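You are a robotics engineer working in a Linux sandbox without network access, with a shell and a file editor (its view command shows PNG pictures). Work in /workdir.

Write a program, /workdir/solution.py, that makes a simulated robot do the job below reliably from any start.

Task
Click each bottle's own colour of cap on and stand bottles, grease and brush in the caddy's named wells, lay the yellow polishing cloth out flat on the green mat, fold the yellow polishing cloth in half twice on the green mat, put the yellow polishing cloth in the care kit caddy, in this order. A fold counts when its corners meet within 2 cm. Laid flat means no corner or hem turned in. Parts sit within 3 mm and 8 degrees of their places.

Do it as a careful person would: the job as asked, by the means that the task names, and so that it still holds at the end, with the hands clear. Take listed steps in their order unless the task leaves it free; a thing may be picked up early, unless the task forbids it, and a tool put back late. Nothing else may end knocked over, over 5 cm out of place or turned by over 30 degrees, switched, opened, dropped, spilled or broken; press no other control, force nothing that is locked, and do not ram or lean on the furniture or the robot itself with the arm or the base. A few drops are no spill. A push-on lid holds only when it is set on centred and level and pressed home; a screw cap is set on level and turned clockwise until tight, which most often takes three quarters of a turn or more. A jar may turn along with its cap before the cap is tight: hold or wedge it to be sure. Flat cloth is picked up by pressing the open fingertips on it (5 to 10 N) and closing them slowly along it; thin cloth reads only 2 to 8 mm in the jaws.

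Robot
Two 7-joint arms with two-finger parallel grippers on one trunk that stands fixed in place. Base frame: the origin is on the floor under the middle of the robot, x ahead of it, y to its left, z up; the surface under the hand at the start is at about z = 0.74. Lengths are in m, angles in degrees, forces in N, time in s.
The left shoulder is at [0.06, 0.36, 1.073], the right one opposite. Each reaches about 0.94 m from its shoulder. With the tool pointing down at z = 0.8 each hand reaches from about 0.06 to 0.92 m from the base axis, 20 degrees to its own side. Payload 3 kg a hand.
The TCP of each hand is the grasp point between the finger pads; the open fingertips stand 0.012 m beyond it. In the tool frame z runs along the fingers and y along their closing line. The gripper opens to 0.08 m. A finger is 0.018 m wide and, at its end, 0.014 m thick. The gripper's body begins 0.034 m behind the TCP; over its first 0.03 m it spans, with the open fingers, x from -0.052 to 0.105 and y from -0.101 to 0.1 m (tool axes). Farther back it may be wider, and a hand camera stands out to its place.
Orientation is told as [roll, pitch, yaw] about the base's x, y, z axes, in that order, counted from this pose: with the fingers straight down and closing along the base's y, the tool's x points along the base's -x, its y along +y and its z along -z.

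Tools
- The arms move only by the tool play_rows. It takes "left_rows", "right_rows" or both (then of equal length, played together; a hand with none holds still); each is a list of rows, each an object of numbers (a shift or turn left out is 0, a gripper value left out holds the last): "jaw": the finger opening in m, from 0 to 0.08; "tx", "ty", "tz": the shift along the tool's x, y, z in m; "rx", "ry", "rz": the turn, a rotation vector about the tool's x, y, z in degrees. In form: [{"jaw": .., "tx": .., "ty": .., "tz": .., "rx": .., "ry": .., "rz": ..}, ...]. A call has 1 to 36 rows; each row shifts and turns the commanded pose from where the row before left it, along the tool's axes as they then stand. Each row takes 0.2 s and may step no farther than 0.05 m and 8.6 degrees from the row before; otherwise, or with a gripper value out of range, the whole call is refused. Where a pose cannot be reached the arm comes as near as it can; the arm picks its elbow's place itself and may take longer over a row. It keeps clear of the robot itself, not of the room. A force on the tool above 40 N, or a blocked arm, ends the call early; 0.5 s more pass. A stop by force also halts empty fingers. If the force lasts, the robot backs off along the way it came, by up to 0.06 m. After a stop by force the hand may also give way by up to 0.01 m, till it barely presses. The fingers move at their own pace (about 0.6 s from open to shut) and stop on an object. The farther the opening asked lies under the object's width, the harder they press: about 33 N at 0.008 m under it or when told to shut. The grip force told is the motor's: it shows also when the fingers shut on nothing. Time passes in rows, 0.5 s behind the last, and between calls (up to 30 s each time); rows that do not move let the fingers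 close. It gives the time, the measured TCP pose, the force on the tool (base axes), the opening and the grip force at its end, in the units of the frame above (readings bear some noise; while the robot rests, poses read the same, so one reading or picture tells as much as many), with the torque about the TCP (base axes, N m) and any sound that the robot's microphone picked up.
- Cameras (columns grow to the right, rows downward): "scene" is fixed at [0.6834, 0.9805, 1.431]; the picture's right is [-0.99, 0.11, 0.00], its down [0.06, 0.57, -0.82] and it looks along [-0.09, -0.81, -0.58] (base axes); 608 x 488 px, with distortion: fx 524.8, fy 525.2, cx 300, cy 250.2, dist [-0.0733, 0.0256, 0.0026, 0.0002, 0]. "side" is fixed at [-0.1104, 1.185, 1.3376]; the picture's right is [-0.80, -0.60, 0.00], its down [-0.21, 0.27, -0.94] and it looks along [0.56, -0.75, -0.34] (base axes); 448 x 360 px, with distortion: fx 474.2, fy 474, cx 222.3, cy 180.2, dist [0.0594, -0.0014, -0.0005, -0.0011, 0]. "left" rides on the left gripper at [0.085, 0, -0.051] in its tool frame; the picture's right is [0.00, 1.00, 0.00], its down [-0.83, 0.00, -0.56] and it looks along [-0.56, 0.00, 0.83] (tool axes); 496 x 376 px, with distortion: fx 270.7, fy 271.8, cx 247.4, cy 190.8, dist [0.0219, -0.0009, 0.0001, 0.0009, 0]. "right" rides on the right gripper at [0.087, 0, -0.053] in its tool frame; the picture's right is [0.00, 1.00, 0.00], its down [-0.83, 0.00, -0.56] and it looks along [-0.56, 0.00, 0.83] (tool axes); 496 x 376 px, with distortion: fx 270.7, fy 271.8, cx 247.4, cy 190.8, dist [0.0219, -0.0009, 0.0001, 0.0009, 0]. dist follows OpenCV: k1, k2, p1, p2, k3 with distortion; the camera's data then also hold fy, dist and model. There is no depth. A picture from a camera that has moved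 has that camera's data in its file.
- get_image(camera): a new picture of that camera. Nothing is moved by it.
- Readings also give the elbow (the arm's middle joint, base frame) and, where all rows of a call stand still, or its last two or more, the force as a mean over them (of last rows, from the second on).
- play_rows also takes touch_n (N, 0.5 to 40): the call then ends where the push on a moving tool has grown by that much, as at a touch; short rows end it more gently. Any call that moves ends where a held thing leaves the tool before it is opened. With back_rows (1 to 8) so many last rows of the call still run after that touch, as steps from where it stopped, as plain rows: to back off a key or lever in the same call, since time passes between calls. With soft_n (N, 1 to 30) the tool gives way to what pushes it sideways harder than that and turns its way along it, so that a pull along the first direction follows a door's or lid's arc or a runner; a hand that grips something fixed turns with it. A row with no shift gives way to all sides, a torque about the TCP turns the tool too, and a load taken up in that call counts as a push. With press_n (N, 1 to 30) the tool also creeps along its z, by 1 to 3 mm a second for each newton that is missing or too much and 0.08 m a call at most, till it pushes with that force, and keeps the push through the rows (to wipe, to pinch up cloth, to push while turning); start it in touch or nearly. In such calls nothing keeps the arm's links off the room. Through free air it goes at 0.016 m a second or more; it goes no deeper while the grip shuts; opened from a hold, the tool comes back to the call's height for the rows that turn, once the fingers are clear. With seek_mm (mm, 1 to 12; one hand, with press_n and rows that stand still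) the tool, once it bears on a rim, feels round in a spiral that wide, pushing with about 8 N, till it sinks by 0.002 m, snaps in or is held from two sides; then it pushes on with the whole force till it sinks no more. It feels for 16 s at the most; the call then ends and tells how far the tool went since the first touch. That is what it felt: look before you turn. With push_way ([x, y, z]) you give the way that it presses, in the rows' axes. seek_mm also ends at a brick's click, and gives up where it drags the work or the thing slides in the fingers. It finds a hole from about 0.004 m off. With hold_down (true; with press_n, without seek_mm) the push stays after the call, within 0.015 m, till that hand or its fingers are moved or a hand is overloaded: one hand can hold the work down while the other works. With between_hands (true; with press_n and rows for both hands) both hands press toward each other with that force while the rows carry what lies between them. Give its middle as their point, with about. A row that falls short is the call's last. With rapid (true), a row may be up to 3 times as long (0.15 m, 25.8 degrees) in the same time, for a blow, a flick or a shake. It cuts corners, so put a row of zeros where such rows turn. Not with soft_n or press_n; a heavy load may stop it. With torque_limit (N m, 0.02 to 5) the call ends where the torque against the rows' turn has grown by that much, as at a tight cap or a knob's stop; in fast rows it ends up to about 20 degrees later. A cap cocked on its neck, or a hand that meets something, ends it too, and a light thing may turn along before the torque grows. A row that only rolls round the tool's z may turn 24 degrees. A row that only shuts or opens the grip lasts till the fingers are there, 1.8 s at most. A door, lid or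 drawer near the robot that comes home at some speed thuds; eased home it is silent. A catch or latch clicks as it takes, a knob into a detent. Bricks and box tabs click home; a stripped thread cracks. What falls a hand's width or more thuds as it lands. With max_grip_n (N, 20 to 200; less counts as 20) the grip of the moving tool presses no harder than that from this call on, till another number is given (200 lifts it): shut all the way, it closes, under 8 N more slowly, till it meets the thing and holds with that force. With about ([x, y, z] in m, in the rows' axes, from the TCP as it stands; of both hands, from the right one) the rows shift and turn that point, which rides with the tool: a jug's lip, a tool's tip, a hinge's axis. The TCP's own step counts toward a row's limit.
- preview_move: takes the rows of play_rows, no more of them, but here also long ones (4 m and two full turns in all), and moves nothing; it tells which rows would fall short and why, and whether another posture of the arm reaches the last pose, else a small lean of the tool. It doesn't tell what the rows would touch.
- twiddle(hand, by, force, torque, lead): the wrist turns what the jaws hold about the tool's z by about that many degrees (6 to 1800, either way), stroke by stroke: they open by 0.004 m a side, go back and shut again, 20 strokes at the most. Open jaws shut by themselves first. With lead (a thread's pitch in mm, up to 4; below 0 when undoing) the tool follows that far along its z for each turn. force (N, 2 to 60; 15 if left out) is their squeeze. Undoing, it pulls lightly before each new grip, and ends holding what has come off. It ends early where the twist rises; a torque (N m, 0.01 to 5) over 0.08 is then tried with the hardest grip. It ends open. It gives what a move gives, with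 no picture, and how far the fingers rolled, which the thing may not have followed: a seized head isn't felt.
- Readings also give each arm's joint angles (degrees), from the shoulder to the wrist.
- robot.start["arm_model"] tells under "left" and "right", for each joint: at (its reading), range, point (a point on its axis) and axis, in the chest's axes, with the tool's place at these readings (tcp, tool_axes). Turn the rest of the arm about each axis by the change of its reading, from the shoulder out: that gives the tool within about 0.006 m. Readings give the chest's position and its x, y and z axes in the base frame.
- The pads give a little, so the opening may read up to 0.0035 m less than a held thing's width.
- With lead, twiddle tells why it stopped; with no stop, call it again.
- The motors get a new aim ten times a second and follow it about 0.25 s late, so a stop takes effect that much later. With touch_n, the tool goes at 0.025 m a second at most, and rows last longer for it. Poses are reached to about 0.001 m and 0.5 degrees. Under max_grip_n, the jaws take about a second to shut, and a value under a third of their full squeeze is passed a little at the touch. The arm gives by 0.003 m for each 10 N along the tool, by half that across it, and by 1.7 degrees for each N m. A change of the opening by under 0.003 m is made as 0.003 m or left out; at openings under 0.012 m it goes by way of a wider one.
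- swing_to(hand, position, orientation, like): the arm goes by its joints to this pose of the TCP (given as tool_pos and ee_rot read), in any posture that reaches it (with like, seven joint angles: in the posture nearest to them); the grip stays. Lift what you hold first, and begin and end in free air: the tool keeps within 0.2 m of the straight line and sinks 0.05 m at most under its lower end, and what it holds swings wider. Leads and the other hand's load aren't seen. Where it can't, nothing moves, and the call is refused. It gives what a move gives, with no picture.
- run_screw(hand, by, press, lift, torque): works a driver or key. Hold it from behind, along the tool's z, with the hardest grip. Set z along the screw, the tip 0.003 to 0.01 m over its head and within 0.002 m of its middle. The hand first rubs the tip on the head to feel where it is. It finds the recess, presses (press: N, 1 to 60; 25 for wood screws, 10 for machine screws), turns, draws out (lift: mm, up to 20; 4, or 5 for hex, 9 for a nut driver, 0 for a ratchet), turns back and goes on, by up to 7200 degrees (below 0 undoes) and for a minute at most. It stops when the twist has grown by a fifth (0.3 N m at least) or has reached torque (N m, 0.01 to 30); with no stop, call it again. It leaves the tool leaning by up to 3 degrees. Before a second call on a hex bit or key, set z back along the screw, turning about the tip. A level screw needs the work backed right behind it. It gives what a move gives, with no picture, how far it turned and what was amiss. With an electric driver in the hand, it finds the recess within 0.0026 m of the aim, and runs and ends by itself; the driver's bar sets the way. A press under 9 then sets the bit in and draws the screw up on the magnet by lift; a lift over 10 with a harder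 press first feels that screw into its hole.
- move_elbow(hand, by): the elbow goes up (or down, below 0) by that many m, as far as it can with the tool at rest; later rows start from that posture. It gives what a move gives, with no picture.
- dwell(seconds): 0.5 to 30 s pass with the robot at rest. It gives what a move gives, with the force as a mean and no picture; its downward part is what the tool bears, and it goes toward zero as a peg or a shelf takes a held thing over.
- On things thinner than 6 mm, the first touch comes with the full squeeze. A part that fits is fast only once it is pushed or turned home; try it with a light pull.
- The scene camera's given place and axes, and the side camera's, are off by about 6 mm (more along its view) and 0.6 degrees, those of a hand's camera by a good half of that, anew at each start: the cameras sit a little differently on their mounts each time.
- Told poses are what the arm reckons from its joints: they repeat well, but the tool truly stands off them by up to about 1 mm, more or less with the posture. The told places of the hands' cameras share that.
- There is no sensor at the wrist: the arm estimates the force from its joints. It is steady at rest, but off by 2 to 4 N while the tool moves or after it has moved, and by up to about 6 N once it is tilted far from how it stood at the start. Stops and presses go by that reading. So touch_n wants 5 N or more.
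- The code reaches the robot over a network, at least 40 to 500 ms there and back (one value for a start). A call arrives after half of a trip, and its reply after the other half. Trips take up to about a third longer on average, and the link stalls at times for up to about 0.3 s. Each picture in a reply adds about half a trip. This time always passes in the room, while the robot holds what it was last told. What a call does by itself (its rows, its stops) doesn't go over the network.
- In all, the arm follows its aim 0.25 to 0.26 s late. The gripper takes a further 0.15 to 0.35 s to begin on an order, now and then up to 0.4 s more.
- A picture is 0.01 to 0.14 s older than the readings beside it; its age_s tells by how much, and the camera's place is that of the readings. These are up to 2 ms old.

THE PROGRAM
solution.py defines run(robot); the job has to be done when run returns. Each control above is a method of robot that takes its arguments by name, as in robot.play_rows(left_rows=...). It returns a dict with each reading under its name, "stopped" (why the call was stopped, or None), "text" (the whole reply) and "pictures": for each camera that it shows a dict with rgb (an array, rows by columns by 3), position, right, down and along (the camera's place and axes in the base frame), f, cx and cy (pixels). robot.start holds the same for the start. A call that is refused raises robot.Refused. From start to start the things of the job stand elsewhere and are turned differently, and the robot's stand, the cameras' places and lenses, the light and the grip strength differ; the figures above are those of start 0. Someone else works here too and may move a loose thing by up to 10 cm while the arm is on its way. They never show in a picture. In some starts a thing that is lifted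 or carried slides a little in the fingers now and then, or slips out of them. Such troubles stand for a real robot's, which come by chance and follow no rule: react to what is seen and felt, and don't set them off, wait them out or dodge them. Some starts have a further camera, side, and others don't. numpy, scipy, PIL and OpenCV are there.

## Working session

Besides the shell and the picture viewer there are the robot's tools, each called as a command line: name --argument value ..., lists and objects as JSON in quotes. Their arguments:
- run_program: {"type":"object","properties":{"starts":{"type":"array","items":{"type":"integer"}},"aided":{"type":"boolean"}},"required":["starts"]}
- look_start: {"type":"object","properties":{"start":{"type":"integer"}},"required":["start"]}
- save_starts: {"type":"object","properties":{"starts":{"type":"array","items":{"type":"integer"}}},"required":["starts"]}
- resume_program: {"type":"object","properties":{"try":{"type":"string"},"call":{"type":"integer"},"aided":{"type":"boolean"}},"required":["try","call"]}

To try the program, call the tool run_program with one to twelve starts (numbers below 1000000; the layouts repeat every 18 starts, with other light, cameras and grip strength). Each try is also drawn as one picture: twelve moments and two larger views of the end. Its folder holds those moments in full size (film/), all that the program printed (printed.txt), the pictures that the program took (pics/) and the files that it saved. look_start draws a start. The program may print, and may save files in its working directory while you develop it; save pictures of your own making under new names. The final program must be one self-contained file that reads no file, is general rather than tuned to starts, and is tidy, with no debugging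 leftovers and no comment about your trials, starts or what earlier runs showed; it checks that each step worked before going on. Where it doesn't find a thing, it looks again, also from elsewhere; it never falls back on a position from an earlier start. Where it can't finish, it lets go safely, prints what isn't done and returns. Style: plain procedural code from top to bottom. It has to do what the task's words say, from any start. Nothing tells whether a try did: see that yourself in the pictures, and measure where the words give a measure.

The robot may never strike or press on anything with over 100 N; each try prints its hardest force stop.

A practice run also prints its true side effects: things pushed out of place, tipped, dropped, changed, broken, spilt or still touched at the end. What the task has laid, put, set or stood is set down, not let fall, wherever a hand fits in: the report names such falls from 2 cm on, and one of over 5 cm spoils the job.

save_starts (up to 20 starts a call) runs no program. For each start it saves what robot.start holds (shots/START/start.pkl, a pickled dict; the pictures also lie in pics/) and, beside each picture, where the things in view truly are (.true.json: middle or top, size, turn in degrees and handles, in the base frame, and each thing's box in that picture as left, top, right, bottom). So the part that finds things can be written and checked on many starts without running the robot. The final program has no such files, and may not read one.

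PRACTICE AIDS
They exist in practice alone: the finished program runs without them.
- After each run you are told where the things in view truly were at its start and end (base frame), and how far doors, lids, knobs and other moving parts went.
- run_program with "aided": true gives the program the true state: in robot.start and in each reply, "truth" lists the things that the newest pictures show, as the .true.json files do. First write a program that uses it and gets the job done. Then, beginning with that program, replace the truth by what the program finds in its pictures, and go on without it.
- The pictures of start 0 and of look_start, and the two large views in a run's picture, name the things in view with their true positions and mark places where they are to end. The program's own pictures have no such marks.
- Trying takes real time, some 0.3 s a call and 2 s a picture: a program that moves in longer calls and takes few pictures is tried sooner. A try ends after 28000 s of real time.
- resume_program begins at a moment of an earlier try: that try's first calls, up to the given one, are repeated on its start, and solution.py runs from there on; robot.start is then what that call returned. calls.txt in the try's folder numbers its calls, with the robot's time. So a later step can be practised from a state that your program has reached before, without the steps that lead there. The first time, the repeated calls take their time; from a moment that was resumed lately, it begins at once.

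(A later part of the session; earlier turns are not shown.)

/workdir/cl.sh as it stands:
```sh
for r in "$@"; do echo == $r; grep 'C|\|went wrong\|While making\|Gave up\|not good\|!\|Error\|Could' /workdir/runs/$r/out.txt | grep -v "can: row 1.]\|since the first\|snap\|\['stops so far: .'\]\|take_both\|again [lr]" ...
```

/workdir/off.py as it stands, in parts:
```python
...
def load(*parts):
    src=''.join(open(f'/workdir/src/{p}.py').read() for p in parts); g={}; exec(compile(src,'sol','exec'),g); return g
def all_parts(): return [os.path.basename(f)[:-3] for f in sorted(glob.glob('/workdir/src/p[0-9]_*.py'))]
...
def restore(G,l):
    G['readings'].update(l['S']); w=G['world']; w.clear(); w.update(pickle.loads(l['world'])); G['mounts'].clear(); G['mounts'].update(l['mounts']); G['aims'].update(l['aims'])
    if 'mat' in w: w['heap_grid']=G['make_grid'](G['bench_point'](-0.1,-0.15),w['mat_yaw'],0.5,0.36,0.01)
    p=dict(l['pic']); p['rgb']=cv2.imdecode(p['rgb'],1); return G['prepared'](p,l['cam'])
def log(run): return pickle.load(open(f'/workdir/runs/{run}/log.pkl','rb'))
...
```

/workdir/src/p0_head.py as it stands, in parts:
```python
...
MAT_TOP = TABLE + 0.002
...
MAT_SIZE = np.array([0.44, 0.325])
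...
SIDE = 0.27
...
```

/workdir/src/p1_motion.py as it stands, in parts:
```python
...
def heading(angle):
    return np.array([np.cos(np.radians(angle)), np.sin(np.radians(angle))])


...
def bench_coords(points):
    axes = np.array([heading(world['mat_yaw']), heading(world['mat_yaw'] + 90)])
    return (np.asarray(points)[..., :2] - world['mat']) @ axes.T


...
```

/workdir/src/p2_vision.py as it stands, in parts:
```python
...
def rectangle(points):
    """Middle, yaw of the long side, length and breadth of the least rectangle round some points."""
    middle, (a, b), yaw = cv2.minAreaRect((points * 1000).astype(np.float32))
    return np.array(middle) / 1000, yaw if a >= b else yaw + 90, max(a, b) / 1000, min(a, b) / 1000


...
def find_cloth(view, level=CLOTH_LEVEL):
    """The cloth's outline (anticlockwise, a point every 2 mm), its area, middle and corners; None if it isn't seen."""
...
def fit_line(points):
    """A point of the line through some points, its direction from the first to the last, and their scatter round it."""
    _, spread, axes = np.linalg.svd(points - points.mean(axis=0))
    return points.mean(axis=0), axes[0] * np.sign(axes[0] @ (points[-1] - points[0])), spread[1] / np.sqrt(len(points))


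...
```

```bash
cd /workdir && cat > t46.py <<'E'
from off import *
import sys
G=load(*all_parts()); globals().update(G)
def quad(cloth):
    out=cloth['outline']; mid,yaw,L,B=rectangle(out); lines=[]
    for a in yaw+np.arange(0,360,90):
        n=heading(a); t=heading(a+90); d=(out-mid)@n; s=(out-mid)@t
        pts=out[(d>0.08)&(np.abs(s)<0.11)]; pts=pts[np.argsort((pts-mid)@t)]
        lines.append(fit_line(pts))
    C=[]
    for (p,d,_),(q,e,_) in zip(lines,lines[1:]+lines[:1]):
        C.append(p+d*np.linalg.solve(np.column_stack([d,-e]),q-p)[0])
    return np.array(C),[l[2] for l in lines]
ims=[];tags=[]
for run in sorted(glob.glob('runs/054_*')):
    run=run[5:]; L=log(run)
    for k,l in enumerate(L):
        if 'see_cloth' not in l['by']: continue
        t=[t for t in (l['truth'] or []) if t['name']=='yellow polishing cloth']
        if not t or t[0]['lies_open']<0.88: continue
        v=restore(G,l); cl=find_cloth(v)
        if not cl or not cl['whole']: continue
        C=np.array(t[0]['own_corners']); Q,b=quad(cl); o=[int(np.linalg.norm(C[:,:2]-q,axis=1).argmin()) for q in Q]
        miss=[np.linalg.norm(cl['outline']-q,axis=1).min() for q in Q]
        print(run[9:],k,'open %.2f area %.2f'%(t[0]['lies_open'],cl['area']/SIDE**2),'min side %d'%(1000*np.linalg.norm(Q-np.roll(Q,1,0),axis=1).min()),'bent %.1f'%(1000*max(b)),'miss',(1000*np.array(miss)).round().astype(int),'true',(1000*np.linalg.norm(C[o,:2]-Q,axis=1)).round().astype(int),'z',(1000*(C[o,2]-MAT_TOP)).round().astype(int),'over %d'%(1000*(np.abs(bench_coords(cl['outline']))-MAT_SIZE/2).max()))
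E
python3 t46.py
```

```text
19 48 open 0.97 area 1.03 min side 263 bent 0.8 miss [5 6 2 1] true [4 6 2 9] z [ 1  1  2 10] over 1
19 53 open 1.00 area 1.05 min side 274 bent 0.6 miss [2 3 2 2] true [2 3 3 2] z [4 1 8 5] over 3
19 92 open 0.98 area 1.03 min side 269 bent 1.3 miss [6 4 8 9] true [ 7  6  5 14] z [ 9  5 -1 11] over 6
20 42 open 0.92 area 0.95 min side 241 bent 2.4 miss [3 7 6 2] true [ 4 15  6  3] z [3 3 7 3] over 45
20 46 open 0.99 area 1.03 min side 271 bent 1.0 miss [7 4 5 6] true [5 7 4 5] z [1 2 5 1] over 9
20 50 open 0.99 area 1.03 min side 272 bent 1.2 miss [3 1 9 7] true [ 1  3 15  6] z [ 1  4 14  1] over 17
20 54 open 0.97 area 1.03 min side 270 bent 0.9 miss [6 3 9 6] true [ 3  3 11  9] z [ 1  1 12 13] over 19
20 58 open 0.98 area 1.04 min side 269 bent 1.2 miss [5 6 4 8] true [ 4  7  4 15] z [ 1  7  7 15] over 1
20 62 open 1.00 area 1.05 min side 274 bent 1.3 miss [5 5 4 3] true [9 2 4 6] z [10  1  1 11] over 12
20 66 open 0.98 area 1.03 min side 273 bent 1.4 miss [ 2 17  7  4] true [ 3 27  3  5] z [ 7 12  1  1] over 33
20 70 open 0.99 area 1.04 min side 273 bent 1.0 miss [ 4 16  4  7] true [ 6 18  4 15] z [10  1  1  7] over 1
20 74 open 0.98 area 1.02 min side 269 bent 0.9 miss [ 4 17  2  4] true [ 5 18  4 15] z [10  1  1 12] over 7
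21 46 open 0.98 area 1.03 min side 269 bent 1.0 miss [ 3 12  1  5] true [ 2 16  3 12] z [ 1 13  7 16] over 0
21 51 open 0.98 area 1.02 min side 269 bent 0.9 miss [ 4 15  3  9] true [ 1 22  5 15] z [ 1 18  6 16] over 0
21 55 open 0.99 area 1.04 min side 273 bent 1.1 miss [13  3  2  4] true [19  5  5  2] z [18  6 12  1] over -3
21 60 open 0.98 area 1.03 min side 271 bent 0.9 miss [ 3 21  4  4] true [ 2 33  6  5] z [ 6 16  5 12] over -5
21 64 open 0.99 area 1.03 min side 269 bent 1.4 miss [ 3 21  2  0] true [ 2 30  4  4] z [ 5 17  4 12] over 0
21 68 open 1.00 area 1.05 min side 275 bent 1.2 miss [22  3  1  3] true [31  5  2  3] z [17  2 10  5] over 0
21 72 open 0.91 area 0.94 min side 240 bent 3.7 miss [2 6 3 0] true [ 1  5 35 14] z [ 1  2 10 15] over 11
21 77 open 0.90 area 0.93 min side 236 bent 11.9 miss [ 5 13  9  1] true [ 3 13 22  7] z [ 1  5 10 18] over 13
22 42 open 0.98 area 1.01 min side 268 bent 1.3 miss [ 2  6  2 11] true [ 5 14  2  8] z [-1 16  3 -2] over 83
22 46 open 0.98 area 1.04 min side 271 bent 1.2 miss [ 6  8 13  8] true [ 5  5 28 18] z [ 1  1 24 18] over 9
22 51 open 0.99 area 1.04 min side 275 bent 0.9 miss [5 9 5 9] true [ 2 10  5  7] z [-1 14  1  1] over 31
22 57 open 1.00 area 1.03 min side 272 bent 0.7 miss [ 5  6 10 16] true [ 3  5 20 18] z [ 1  2 23 12] over -1
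22 62 open 0.97 area 1.02 min side 269 bent 1.1 miss [ 8  8  8 17] true [ 6  6 16 20] z [ 1  3 21 12] over -1
22 66 open 0.98 area 1.03 min side 271 bent 0.7 miss [ 5  8  3 12] true [ 3 10  9 12] z [ 1 13 14  9] over 5
22 72 open 0.99 area 1.03 min side 269 bent 1.6 miss [ 7  6  2 12] true [ 3 10  3 13] z [-1 14  8  8] over 15
22 77 open 0.98 area 1.02 min side 266 bent 0.8 miss [ 7 12  2 11] true [ 4 17  1 12] z [-1 18  9  8] over 30
22 83 open 0.98 area 1.01 min side 262 bent 1.8 miss [ 6 17  1 12] true [ 3 22  2 12] z [-1 16  9  8] over 54
23 44 open 0.97 area 1.00 min side 269 bent 1.0 miss [ 1 14  1 14] true [ 4 31  3  9] z [ -1  17   7 -10] over 106
23 48 open 0.96 area 0.98 min side 262 bent 2.2 miss [24  2 17  1] true [14  9 33  2] z [-22   8  17   7] over 110
23 52 open 0.90 area 0.95 min side 246 bent 0.9 miss [6 3 1 1] true [ 8  2 21 24] z [10  1 10 32] over -2
23 57 open 0.99 area 1.04 min side 273 bent 0.9 miss [17  3  4  4] true [28  2  7  5] z [11  5  6  7] over -6
23 62 open 0.98 area 1.02 min side 271 bent 0.9 miss [ 4 20  4  4] true [ 5 34  2  5] z [ 8 10  5  5] over -8
23 66 open 0.97 area 1.02 min side 270 bent 1.3 miss [ 5 23  1  6] true [ 5 36  1 12] z [ 5 10  6  1] over -5
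24 44 open 0.97 area 1.04 min side 273 bent 1.1 miss [4 5 0 9] true [ 2  3  3 11] z [ 1  1 11 12] over 0
24 50 open 0.96 area 1.03 min side 270 bent 1.3 miss [ 5  7  1 10] true [ 3  7  3 12] z [ 3  1 11 12] over 0
24 56 open 0.99 area 1.04 min side 274 bent 1.1 miss [3 3 3 5] true [2 8 4 2] z [ 4 14  2  2] over 8
24 62 open 0.97 area 1.05 min side 275 bent 0.6 miss [ 6  1 13  4] true [ 4  7 18  2] z [ 1 12 19  1] over -2
24 68 open 0.97 area 1.04 min side 269 bent 1.0 miss [6 4 7 0] true [ 3  4 14  6] z [ 4  4 16  9] over 0
24 74 open 0.97 area 1.03 min side 272 bent 1.5 miss [5 3 2 7] true [ 4  2  8 15] z [ 9  1 11 14] over -1
28 56 open 0.98 area 1.03 min side 269 bent 1.3 miss [ 4 13  3  2] true [ 6 13  9  1] z [10 16 14  8] over 14
28 70 open 0.97 area 1.04 min side 273 bent 0.9 miss [ 2  4 12  1] true [ 2  2 17  9] z [ 3  2 16 16] over -2
28 76 open 0.97 area 1.04 min side 273 bent 0.8 miss [ 8  4 13  2] true [ 9  3 17 10] z [ 1  1 16 15] over -6
31 46 open 0.94 area 0.92 min side 225 bent 14.6 miss [21 11  7 20] true [14 20 23 20] z [-29  -1  19   5] over 110
31 49 open 0.94 area 0.96 min side 250 bent 5.2 miss [29  8 18  8] true [15 23 18 11] z [-29  -1   6   5] over 108
31 60 open 0.97 area 1.02 min side 269 bent 0.9 miss [12  3  6  6] true [12  3  9 12] z [ 6  5  9 17] over -5
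31 69 open 0.90 area 0.91 min side 218 bent 14.0 miss [20 13  7 21] true [17 22 28 27] z [-9  1 18 12] over 103
31 70 open 0.92 area 0.95 min side 257 bent 3.7 miss [22  9 21  4] true [16 18 30  5] z [-8  1 12 12] over 107
```

```bash
cd /workdir && W=120 bash cl.sh 054_start18 054_start25 054_start26 054_start27 054_start28 054_start31 | grep -v "sweep\|lower\|raise\|SystemE" | cut -c1-110; python3 t35.py 054_start18,054_start25,054_start26,054_start27 10 150
```

```text
== 054_start18
see #33 t235 open 0.27 area 0.27 179x165 hems 
lay_by_corner
pinch #35 r w3.1 c2[16, -16, 34]
see #36 t272 open 0.44 area 0.35 250x165 hems 
lay_by_side
see #37 t288 open 0.45 area 0.46 347x161 hems 
lay_by_corner
pinch #39 r w0.0 c0[0, 23, 18]
A step went wrong: the fingers do not hold the cloth.
see #40 t319 open 0.46 area 0.47 342x161 hems 
lay_by_corner
pinch #42 r w0.0 c0[2, 29, 21]
A step went wrong: the fingers do not hold the cloth.
see #43 t351 open 0.46 area 0.47 341x161 hems 
lay_by_corner
pinch #45 r w0.9 c0[-11, -30, 19]
A step went wrong: the fingers do not hold the cloth.
Gave up, as the same step went wrong too often. Not done: lay the cloth flat and fold it; fold the cloth again
== 054_start25
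see #32 t204 open 0.30 area 0.30 226x146 hems 
lay_by_corner
pinch #34 r w3.2 c2[30, -11, 17]
see #35 t242 open 0.45 area 0.36 228x177 hems 
lay_by_side
pinch #37 l w9.9 c1[-19, 23, 3] r w3.2 c2[25, -12, 13]
  ! 272.3 ['heard: thud, thud, thud, thud']
see #38 t282 open 0.82 area 0.85 279x255 hems 0.5T
pinch #41 l w0.0 c0[12, -4, 14] r w4.6 c3[7, 1, 13]
A step went wrong: the fingers do not hold the cloth.
see #42 t319 open 0.83 area 0.86 277x256 hems 0.3T
pinch #45 l w0.0 c0[6, -10, 13] r w1.9 c3[8, 0, 1]
A step went wrong: the fingers do not hold the cloth.
see #46 t356 open 0.83 area 0.86 277x256 hems 0.3T
pinch #49 l w0.0 c0[11, -4, 14] r w1.9 c3[9, 0, 0]
A step went wrong: the fingers do not hold the cloth.
Gave up, as the same step went wrong too often. Not done: lay the cloth flat and fold it; fold the cloth again
== 054_start26
see #32 t242 open 0.23 area 0.22 229x102 hems 
lay_by_corner
pinch #34 r w2.0 
see #35 t283 open 0.35 area 0.27 203x130 hems 
lay_by_side
see #36 t296 open 0.36 area 0.37 304x134 hems 
lay_by_corner
pinch #38 r w1.8 c0[-5, -1, 16]
see #39 t340 open 0.37 area 0.31 277x122 hems 
lay_by_side
pinch #41 l w3.5  r w1.8 c0[-3, -1, 16]
see #42 t377 open 0.35 area 0.37 366x128 hems 
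lay_by_corner
pinch #44 l w2.0 c2[-4, 1, 15]
see #45 t418 open 0.48 area 0.48 370x172 hems 
lay_by_corner
pinch #47 r w1.5 c3[9, 0, 12]
  ! 440.7 ['stopped in row 12 (right hand): the held thing left the tool; the commanded pose is now the measur
A step went wrong: stopped in row 12 (right hand): the held thing left the tool; the commanded pose is now the
see #48 t453 open 0.21 area 0.24 157x143 hems 
lay_by_corner
pinch #50 r w3.0 
see #51 t492 open 0.30 area 0.22 206x142 hems 
lay_by_side
see #52 t506 open 0.32 area 0.33 251x139 hems 
lay_by_corner
pinch #54 r w2.5 c1[-1, 0, 6]
see #55 t543 open 0.78 area 0.70 274x236 hems 
lay_by_side
  ! 550.6 ['stopped in row 6 (left hand): the force on the tool passed its limit at 40 N (the readings are fro
pinch #57 l w40.0  r w2.5 c1[-1, 1, 6]
A step went wrong: stopped in row 6 (left hand): the force on the tool passed its limit at 40 N (the readings 
see #58 t562 open 0.79 area 0.82 283x274 hems 
lay_by_corner
pinch #60 r w5.5 
  ! 600.9 ['heard: thud, thud, thud']
see #61 t605 open 0.45 area 0.37 274x153 hems 4.9T
lay_by_side
see #62 t618 open 0.46 area 0.49 283x170 hems 4.8T
lay_by_corner
pinch #64 r w2.0 c1[44, -1, 33] c2[3, 0, -3]
see #65 t654 open 0.49 area 0.40 267x158 hems 
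lay_by_side
pinch #67 l w2.0  r w2.0 c2[2, 0, -3]
see #68 t694 open 0.77 area 0.81 281x280 hems 
lay_by_corner
pinch #70 l w2.0 c0[-2, 1, 13]
see #72 t734 open 0.38 area 0.37 364x120 hems 
lay_by_corner
pinch #74 r w0.0 
A step went wrong: the fingers do not hold the cloth.
== 054_start27
A step went wrong: the grease is not in the fingers.
see #34 t277 open 0.27 area 0.27 219x126 hems 
lay_by_corner
pinch #36 r w3.1 c2[19, -20, 25]
see #37 t318 open 0.58 area 0.49 219x215 hems 
lay_by_side
pinch #39 l w4.0 c1[-4, -1, -12] r w3.1 c2[21, 0, 27]
see #40 t356 open 0.76 area 0.80 277x233 hems 3.3F 0.4T
pinch #43 l w1.5 c0[9, 0, 14] r w0.0 c3[10, 2, 14]
A step went wrong: the fingers do not hold the cloth.
see #44 t400 open 0.77 area 0.81 277x234 hems 4.8F 0.3T
pinch #47 l w1.9 c0[10, -1, 6] r w0.0 c3[8, 5, 14]
A step went wrong: the fingers do not hold the cloth.
see #48 t447 open 0.78 area 0.81 279x236 hems 6.8F 0.5T
pinch #51 l w2.2 c0[11, 0, 4] r w0.0 c3[10, 1, 14]
A step went wrong: the fingers do not hold the cloth.
Gave up, as the same step went wrong too often. Not done: lay the cloth flat and fold it; fold the cloth again
== 054_start28
see #31 t230 open 0.30 area 0.30 221x145 hems 
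lay_by_corner
pinch #33 r w1.9 c2[11, -1, -26]
see #34 t269 open 0.51 area 0.43 252x191 hems 
lay_by_side
pinch #36 l w2.7 c0[31, 11, 9] r w1.9 c2[-14, 1, -36]
see #37 t303 open 0.42 area 0.43 323x215 hems 
lay_by_corner
pinch #39 r w2.3 c1[-11, 0, 9]
see #40 t343 open 0.51 area 0.46 267x190 hems 
lay_by_side
pinch #42 l w3.0 c0[-32, -17, 35] r w2.3 c1[-11, -2, 8]
see #43 t379 open 0.74 area 0.78 279x266 hems 1.2T
pinch #46 l w0.0 c3[9, -1, 14] r w2.3 c0[7, 0, 12]
A step went wrong: the fingers do not hold the cloth.
see #47 t427 open 0.76 area 0.80 278x266 hems 7.3F 0.8T
pinch #50 l w0.0 c3[12, 0, 14] r w2.3 c0[10, 0, 10]
A step went wrong: the fingers do not hold the cloth.
see #51 t477 open 0.77 area 0.82 278x269 hems 6.0F 0.9T 6.7T
pinch #54 l w1.9 c3[8, 0, 6] r w2.3 c0[8, 0, 10]
see #56 t532 open 0.98 area 1.03 280x280 sides [268 272 268 269] off [3, 3, 3, 6] z [ 8 10 16 14] 
lay_by_corner
pinch #58 l w1.9 c2[-2, 1, -6]
see #60 t576 open 0.44 area 0.44 368x142 hems 
lay_by_corner
pinch #62 r w1.9 c2[3, -1, -13]
see #63 t615 open 0.48 area 0.40 248x166 hems 
lay_by_side
pinch #65 l w2.7  r w1.9 c2[3, -1, -13]
see #66 t651 open 0.81 area 0.86 284x276 hems 8.0F 1.2T 3.3T
pinch #69 l w2.3 c0[5, 0, 12] r w2.7 c1[4, 0, 11]
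see #70 t696 open 0.97 area 1.04 283x280 sides [269 272 272 268] off [10, 1, 3, 7] z [16  3  2 16] 
pinch #73 l w0.0 c3[6, -5, 14] r w0.0 c2[9, 11, 12]
A step went wrong: the fingers do not hold the cloth.
see #76 t744 open 0.97 area 1.04 285x277 sides [275 266 266 261] off [8, 5, 2, 3] z [15  1  1 16] 
pinch #79 l w2.3 c3[3, 0, 6] r w1.5 c2[12, 0, 11]
! 774.8 ['stopped in row 15 (right hand): the held thing left the tool; the commanded pose is now the measured
A step went wrong: stopped in row 15 (right hand): the held thing left the tool; the commanded pose is now the
== 054_start31
A step went wrong: the grease is not in the fingers.
see #37 t266 open 0.29 area 0.29 231x143 hems 
lay_by_corner
pinch #39 r w10.1 c2[-3, -28, 28]
see #40 t300 open 0.39 area 0.34 273x135 hems 
lay_by_side
pinch #42 l w1.8  r w10.1 c2[-11, -22, 26]
see #43 t343 open 0.54 area 0.57 353x203 hems 
lay_by_corner
pinch #45 r w2.4 c3[-1, 0, 9]
see #46 t377 open 0.94 area 0.85 276x273 sides [262 229 168 279] off [12, 11, 78, 0] z [-29  -1  19   5] 
lay_by_side
  ! 383.7 ['stopped in row 6 (left hand): the force on the tool passed its limit at 40 N (the readings are fro
pinch #48 l w39.5 c0[19, -3, 29] r w2.4 c3[-1, -1, 8]
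A step went wrong: stopped in row 6 (left hand): the force on the tool passed its limit at 40 N (the readings 
see #49 t396 open 0.94 area 0.96 286x274 sides [259 248 226 252] off [2, 16, 14, 0] z [  5 -29  -1   6] 
lay_by_corner
pinch #51 r w1.8 c2[0, 0, -6]
see #52 t430 open 0.50 area 0.45 270x178 hems 
lay_by_side
pinch #54 l w2.4 c1[-42, 7, 35] r w1.8 c2[-1, -1, -6]
see #55 t470 open 0.68 area 0.71 282x255 hems 0.5T 4.7F
pinch #58 l w1.8 c0[6, -5, 28] r w2.1 c1[1, 0, 12]
see #60 t522 open 0.97 area 1.02 280x279 sides [265 257 268 269] off [6, 1, 1, 3] z [17  6  5  9] 
lay_by_corner
pinch #62 r w1.8 c2[0, 0, 8]
see #63 t554 open 0.55 area 0.47 288x184 hems 
lay_by_side
pinch #65 l w2.4 c0[51, 17, 15] r w1.8 c2[-1, 0, 8]
see #66 t596 open 0.54 area 0.57 363x202 hems 
lay_by_corner
pinch #68 r w2.4 c1[-6, 0, 9] c3[-29, -12, 16]
see #69 t630 open 0.90 area 0.83 274x273 sides [279 259 236 153] off [5, 5, 14, 84] z [12 -9  1 18] 
lay_by_side
see #70 t643 open 0.92 area 0.95 283x273 sides [252 251 232 261] off [1, 7, 7, 13] z [12 -8  1 12] 
lay_by_corner
pinch #72 r w2.4 c0[11, 0, -3]
see #73 t676 open 0.56 area 0.51 235x227 hems 
lay_by_side
pinch #75 l w3.2  r w2.4 c0[11, -1, -4]
see #76 t719 open 0.68 area 0.73 286x261 hems 
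lay_by_corner
pinch #78 r w0.0 c2[2, 16, 43]
A step went wrong: the fingers do not hold the cloth.
see #79 t740 open 0.68 area 0.69 285x251 hems 
lay_by_corner
pinch #81 r w0.0 c1[4, -52, -4]
A step went wrong: the fingers do not hold the cloth.
see #82 t760 open 0.66 area 0.65 302x221 hems 
lay_by_corner
pinch #84 r w0.0 c1[-14, -38, -3]
A step went wrong: the fingers do not hold the cloth.
Gave up, as the same step went wrong too often. Not done: lay the cloth flat and fold it; fold the cloth again
```

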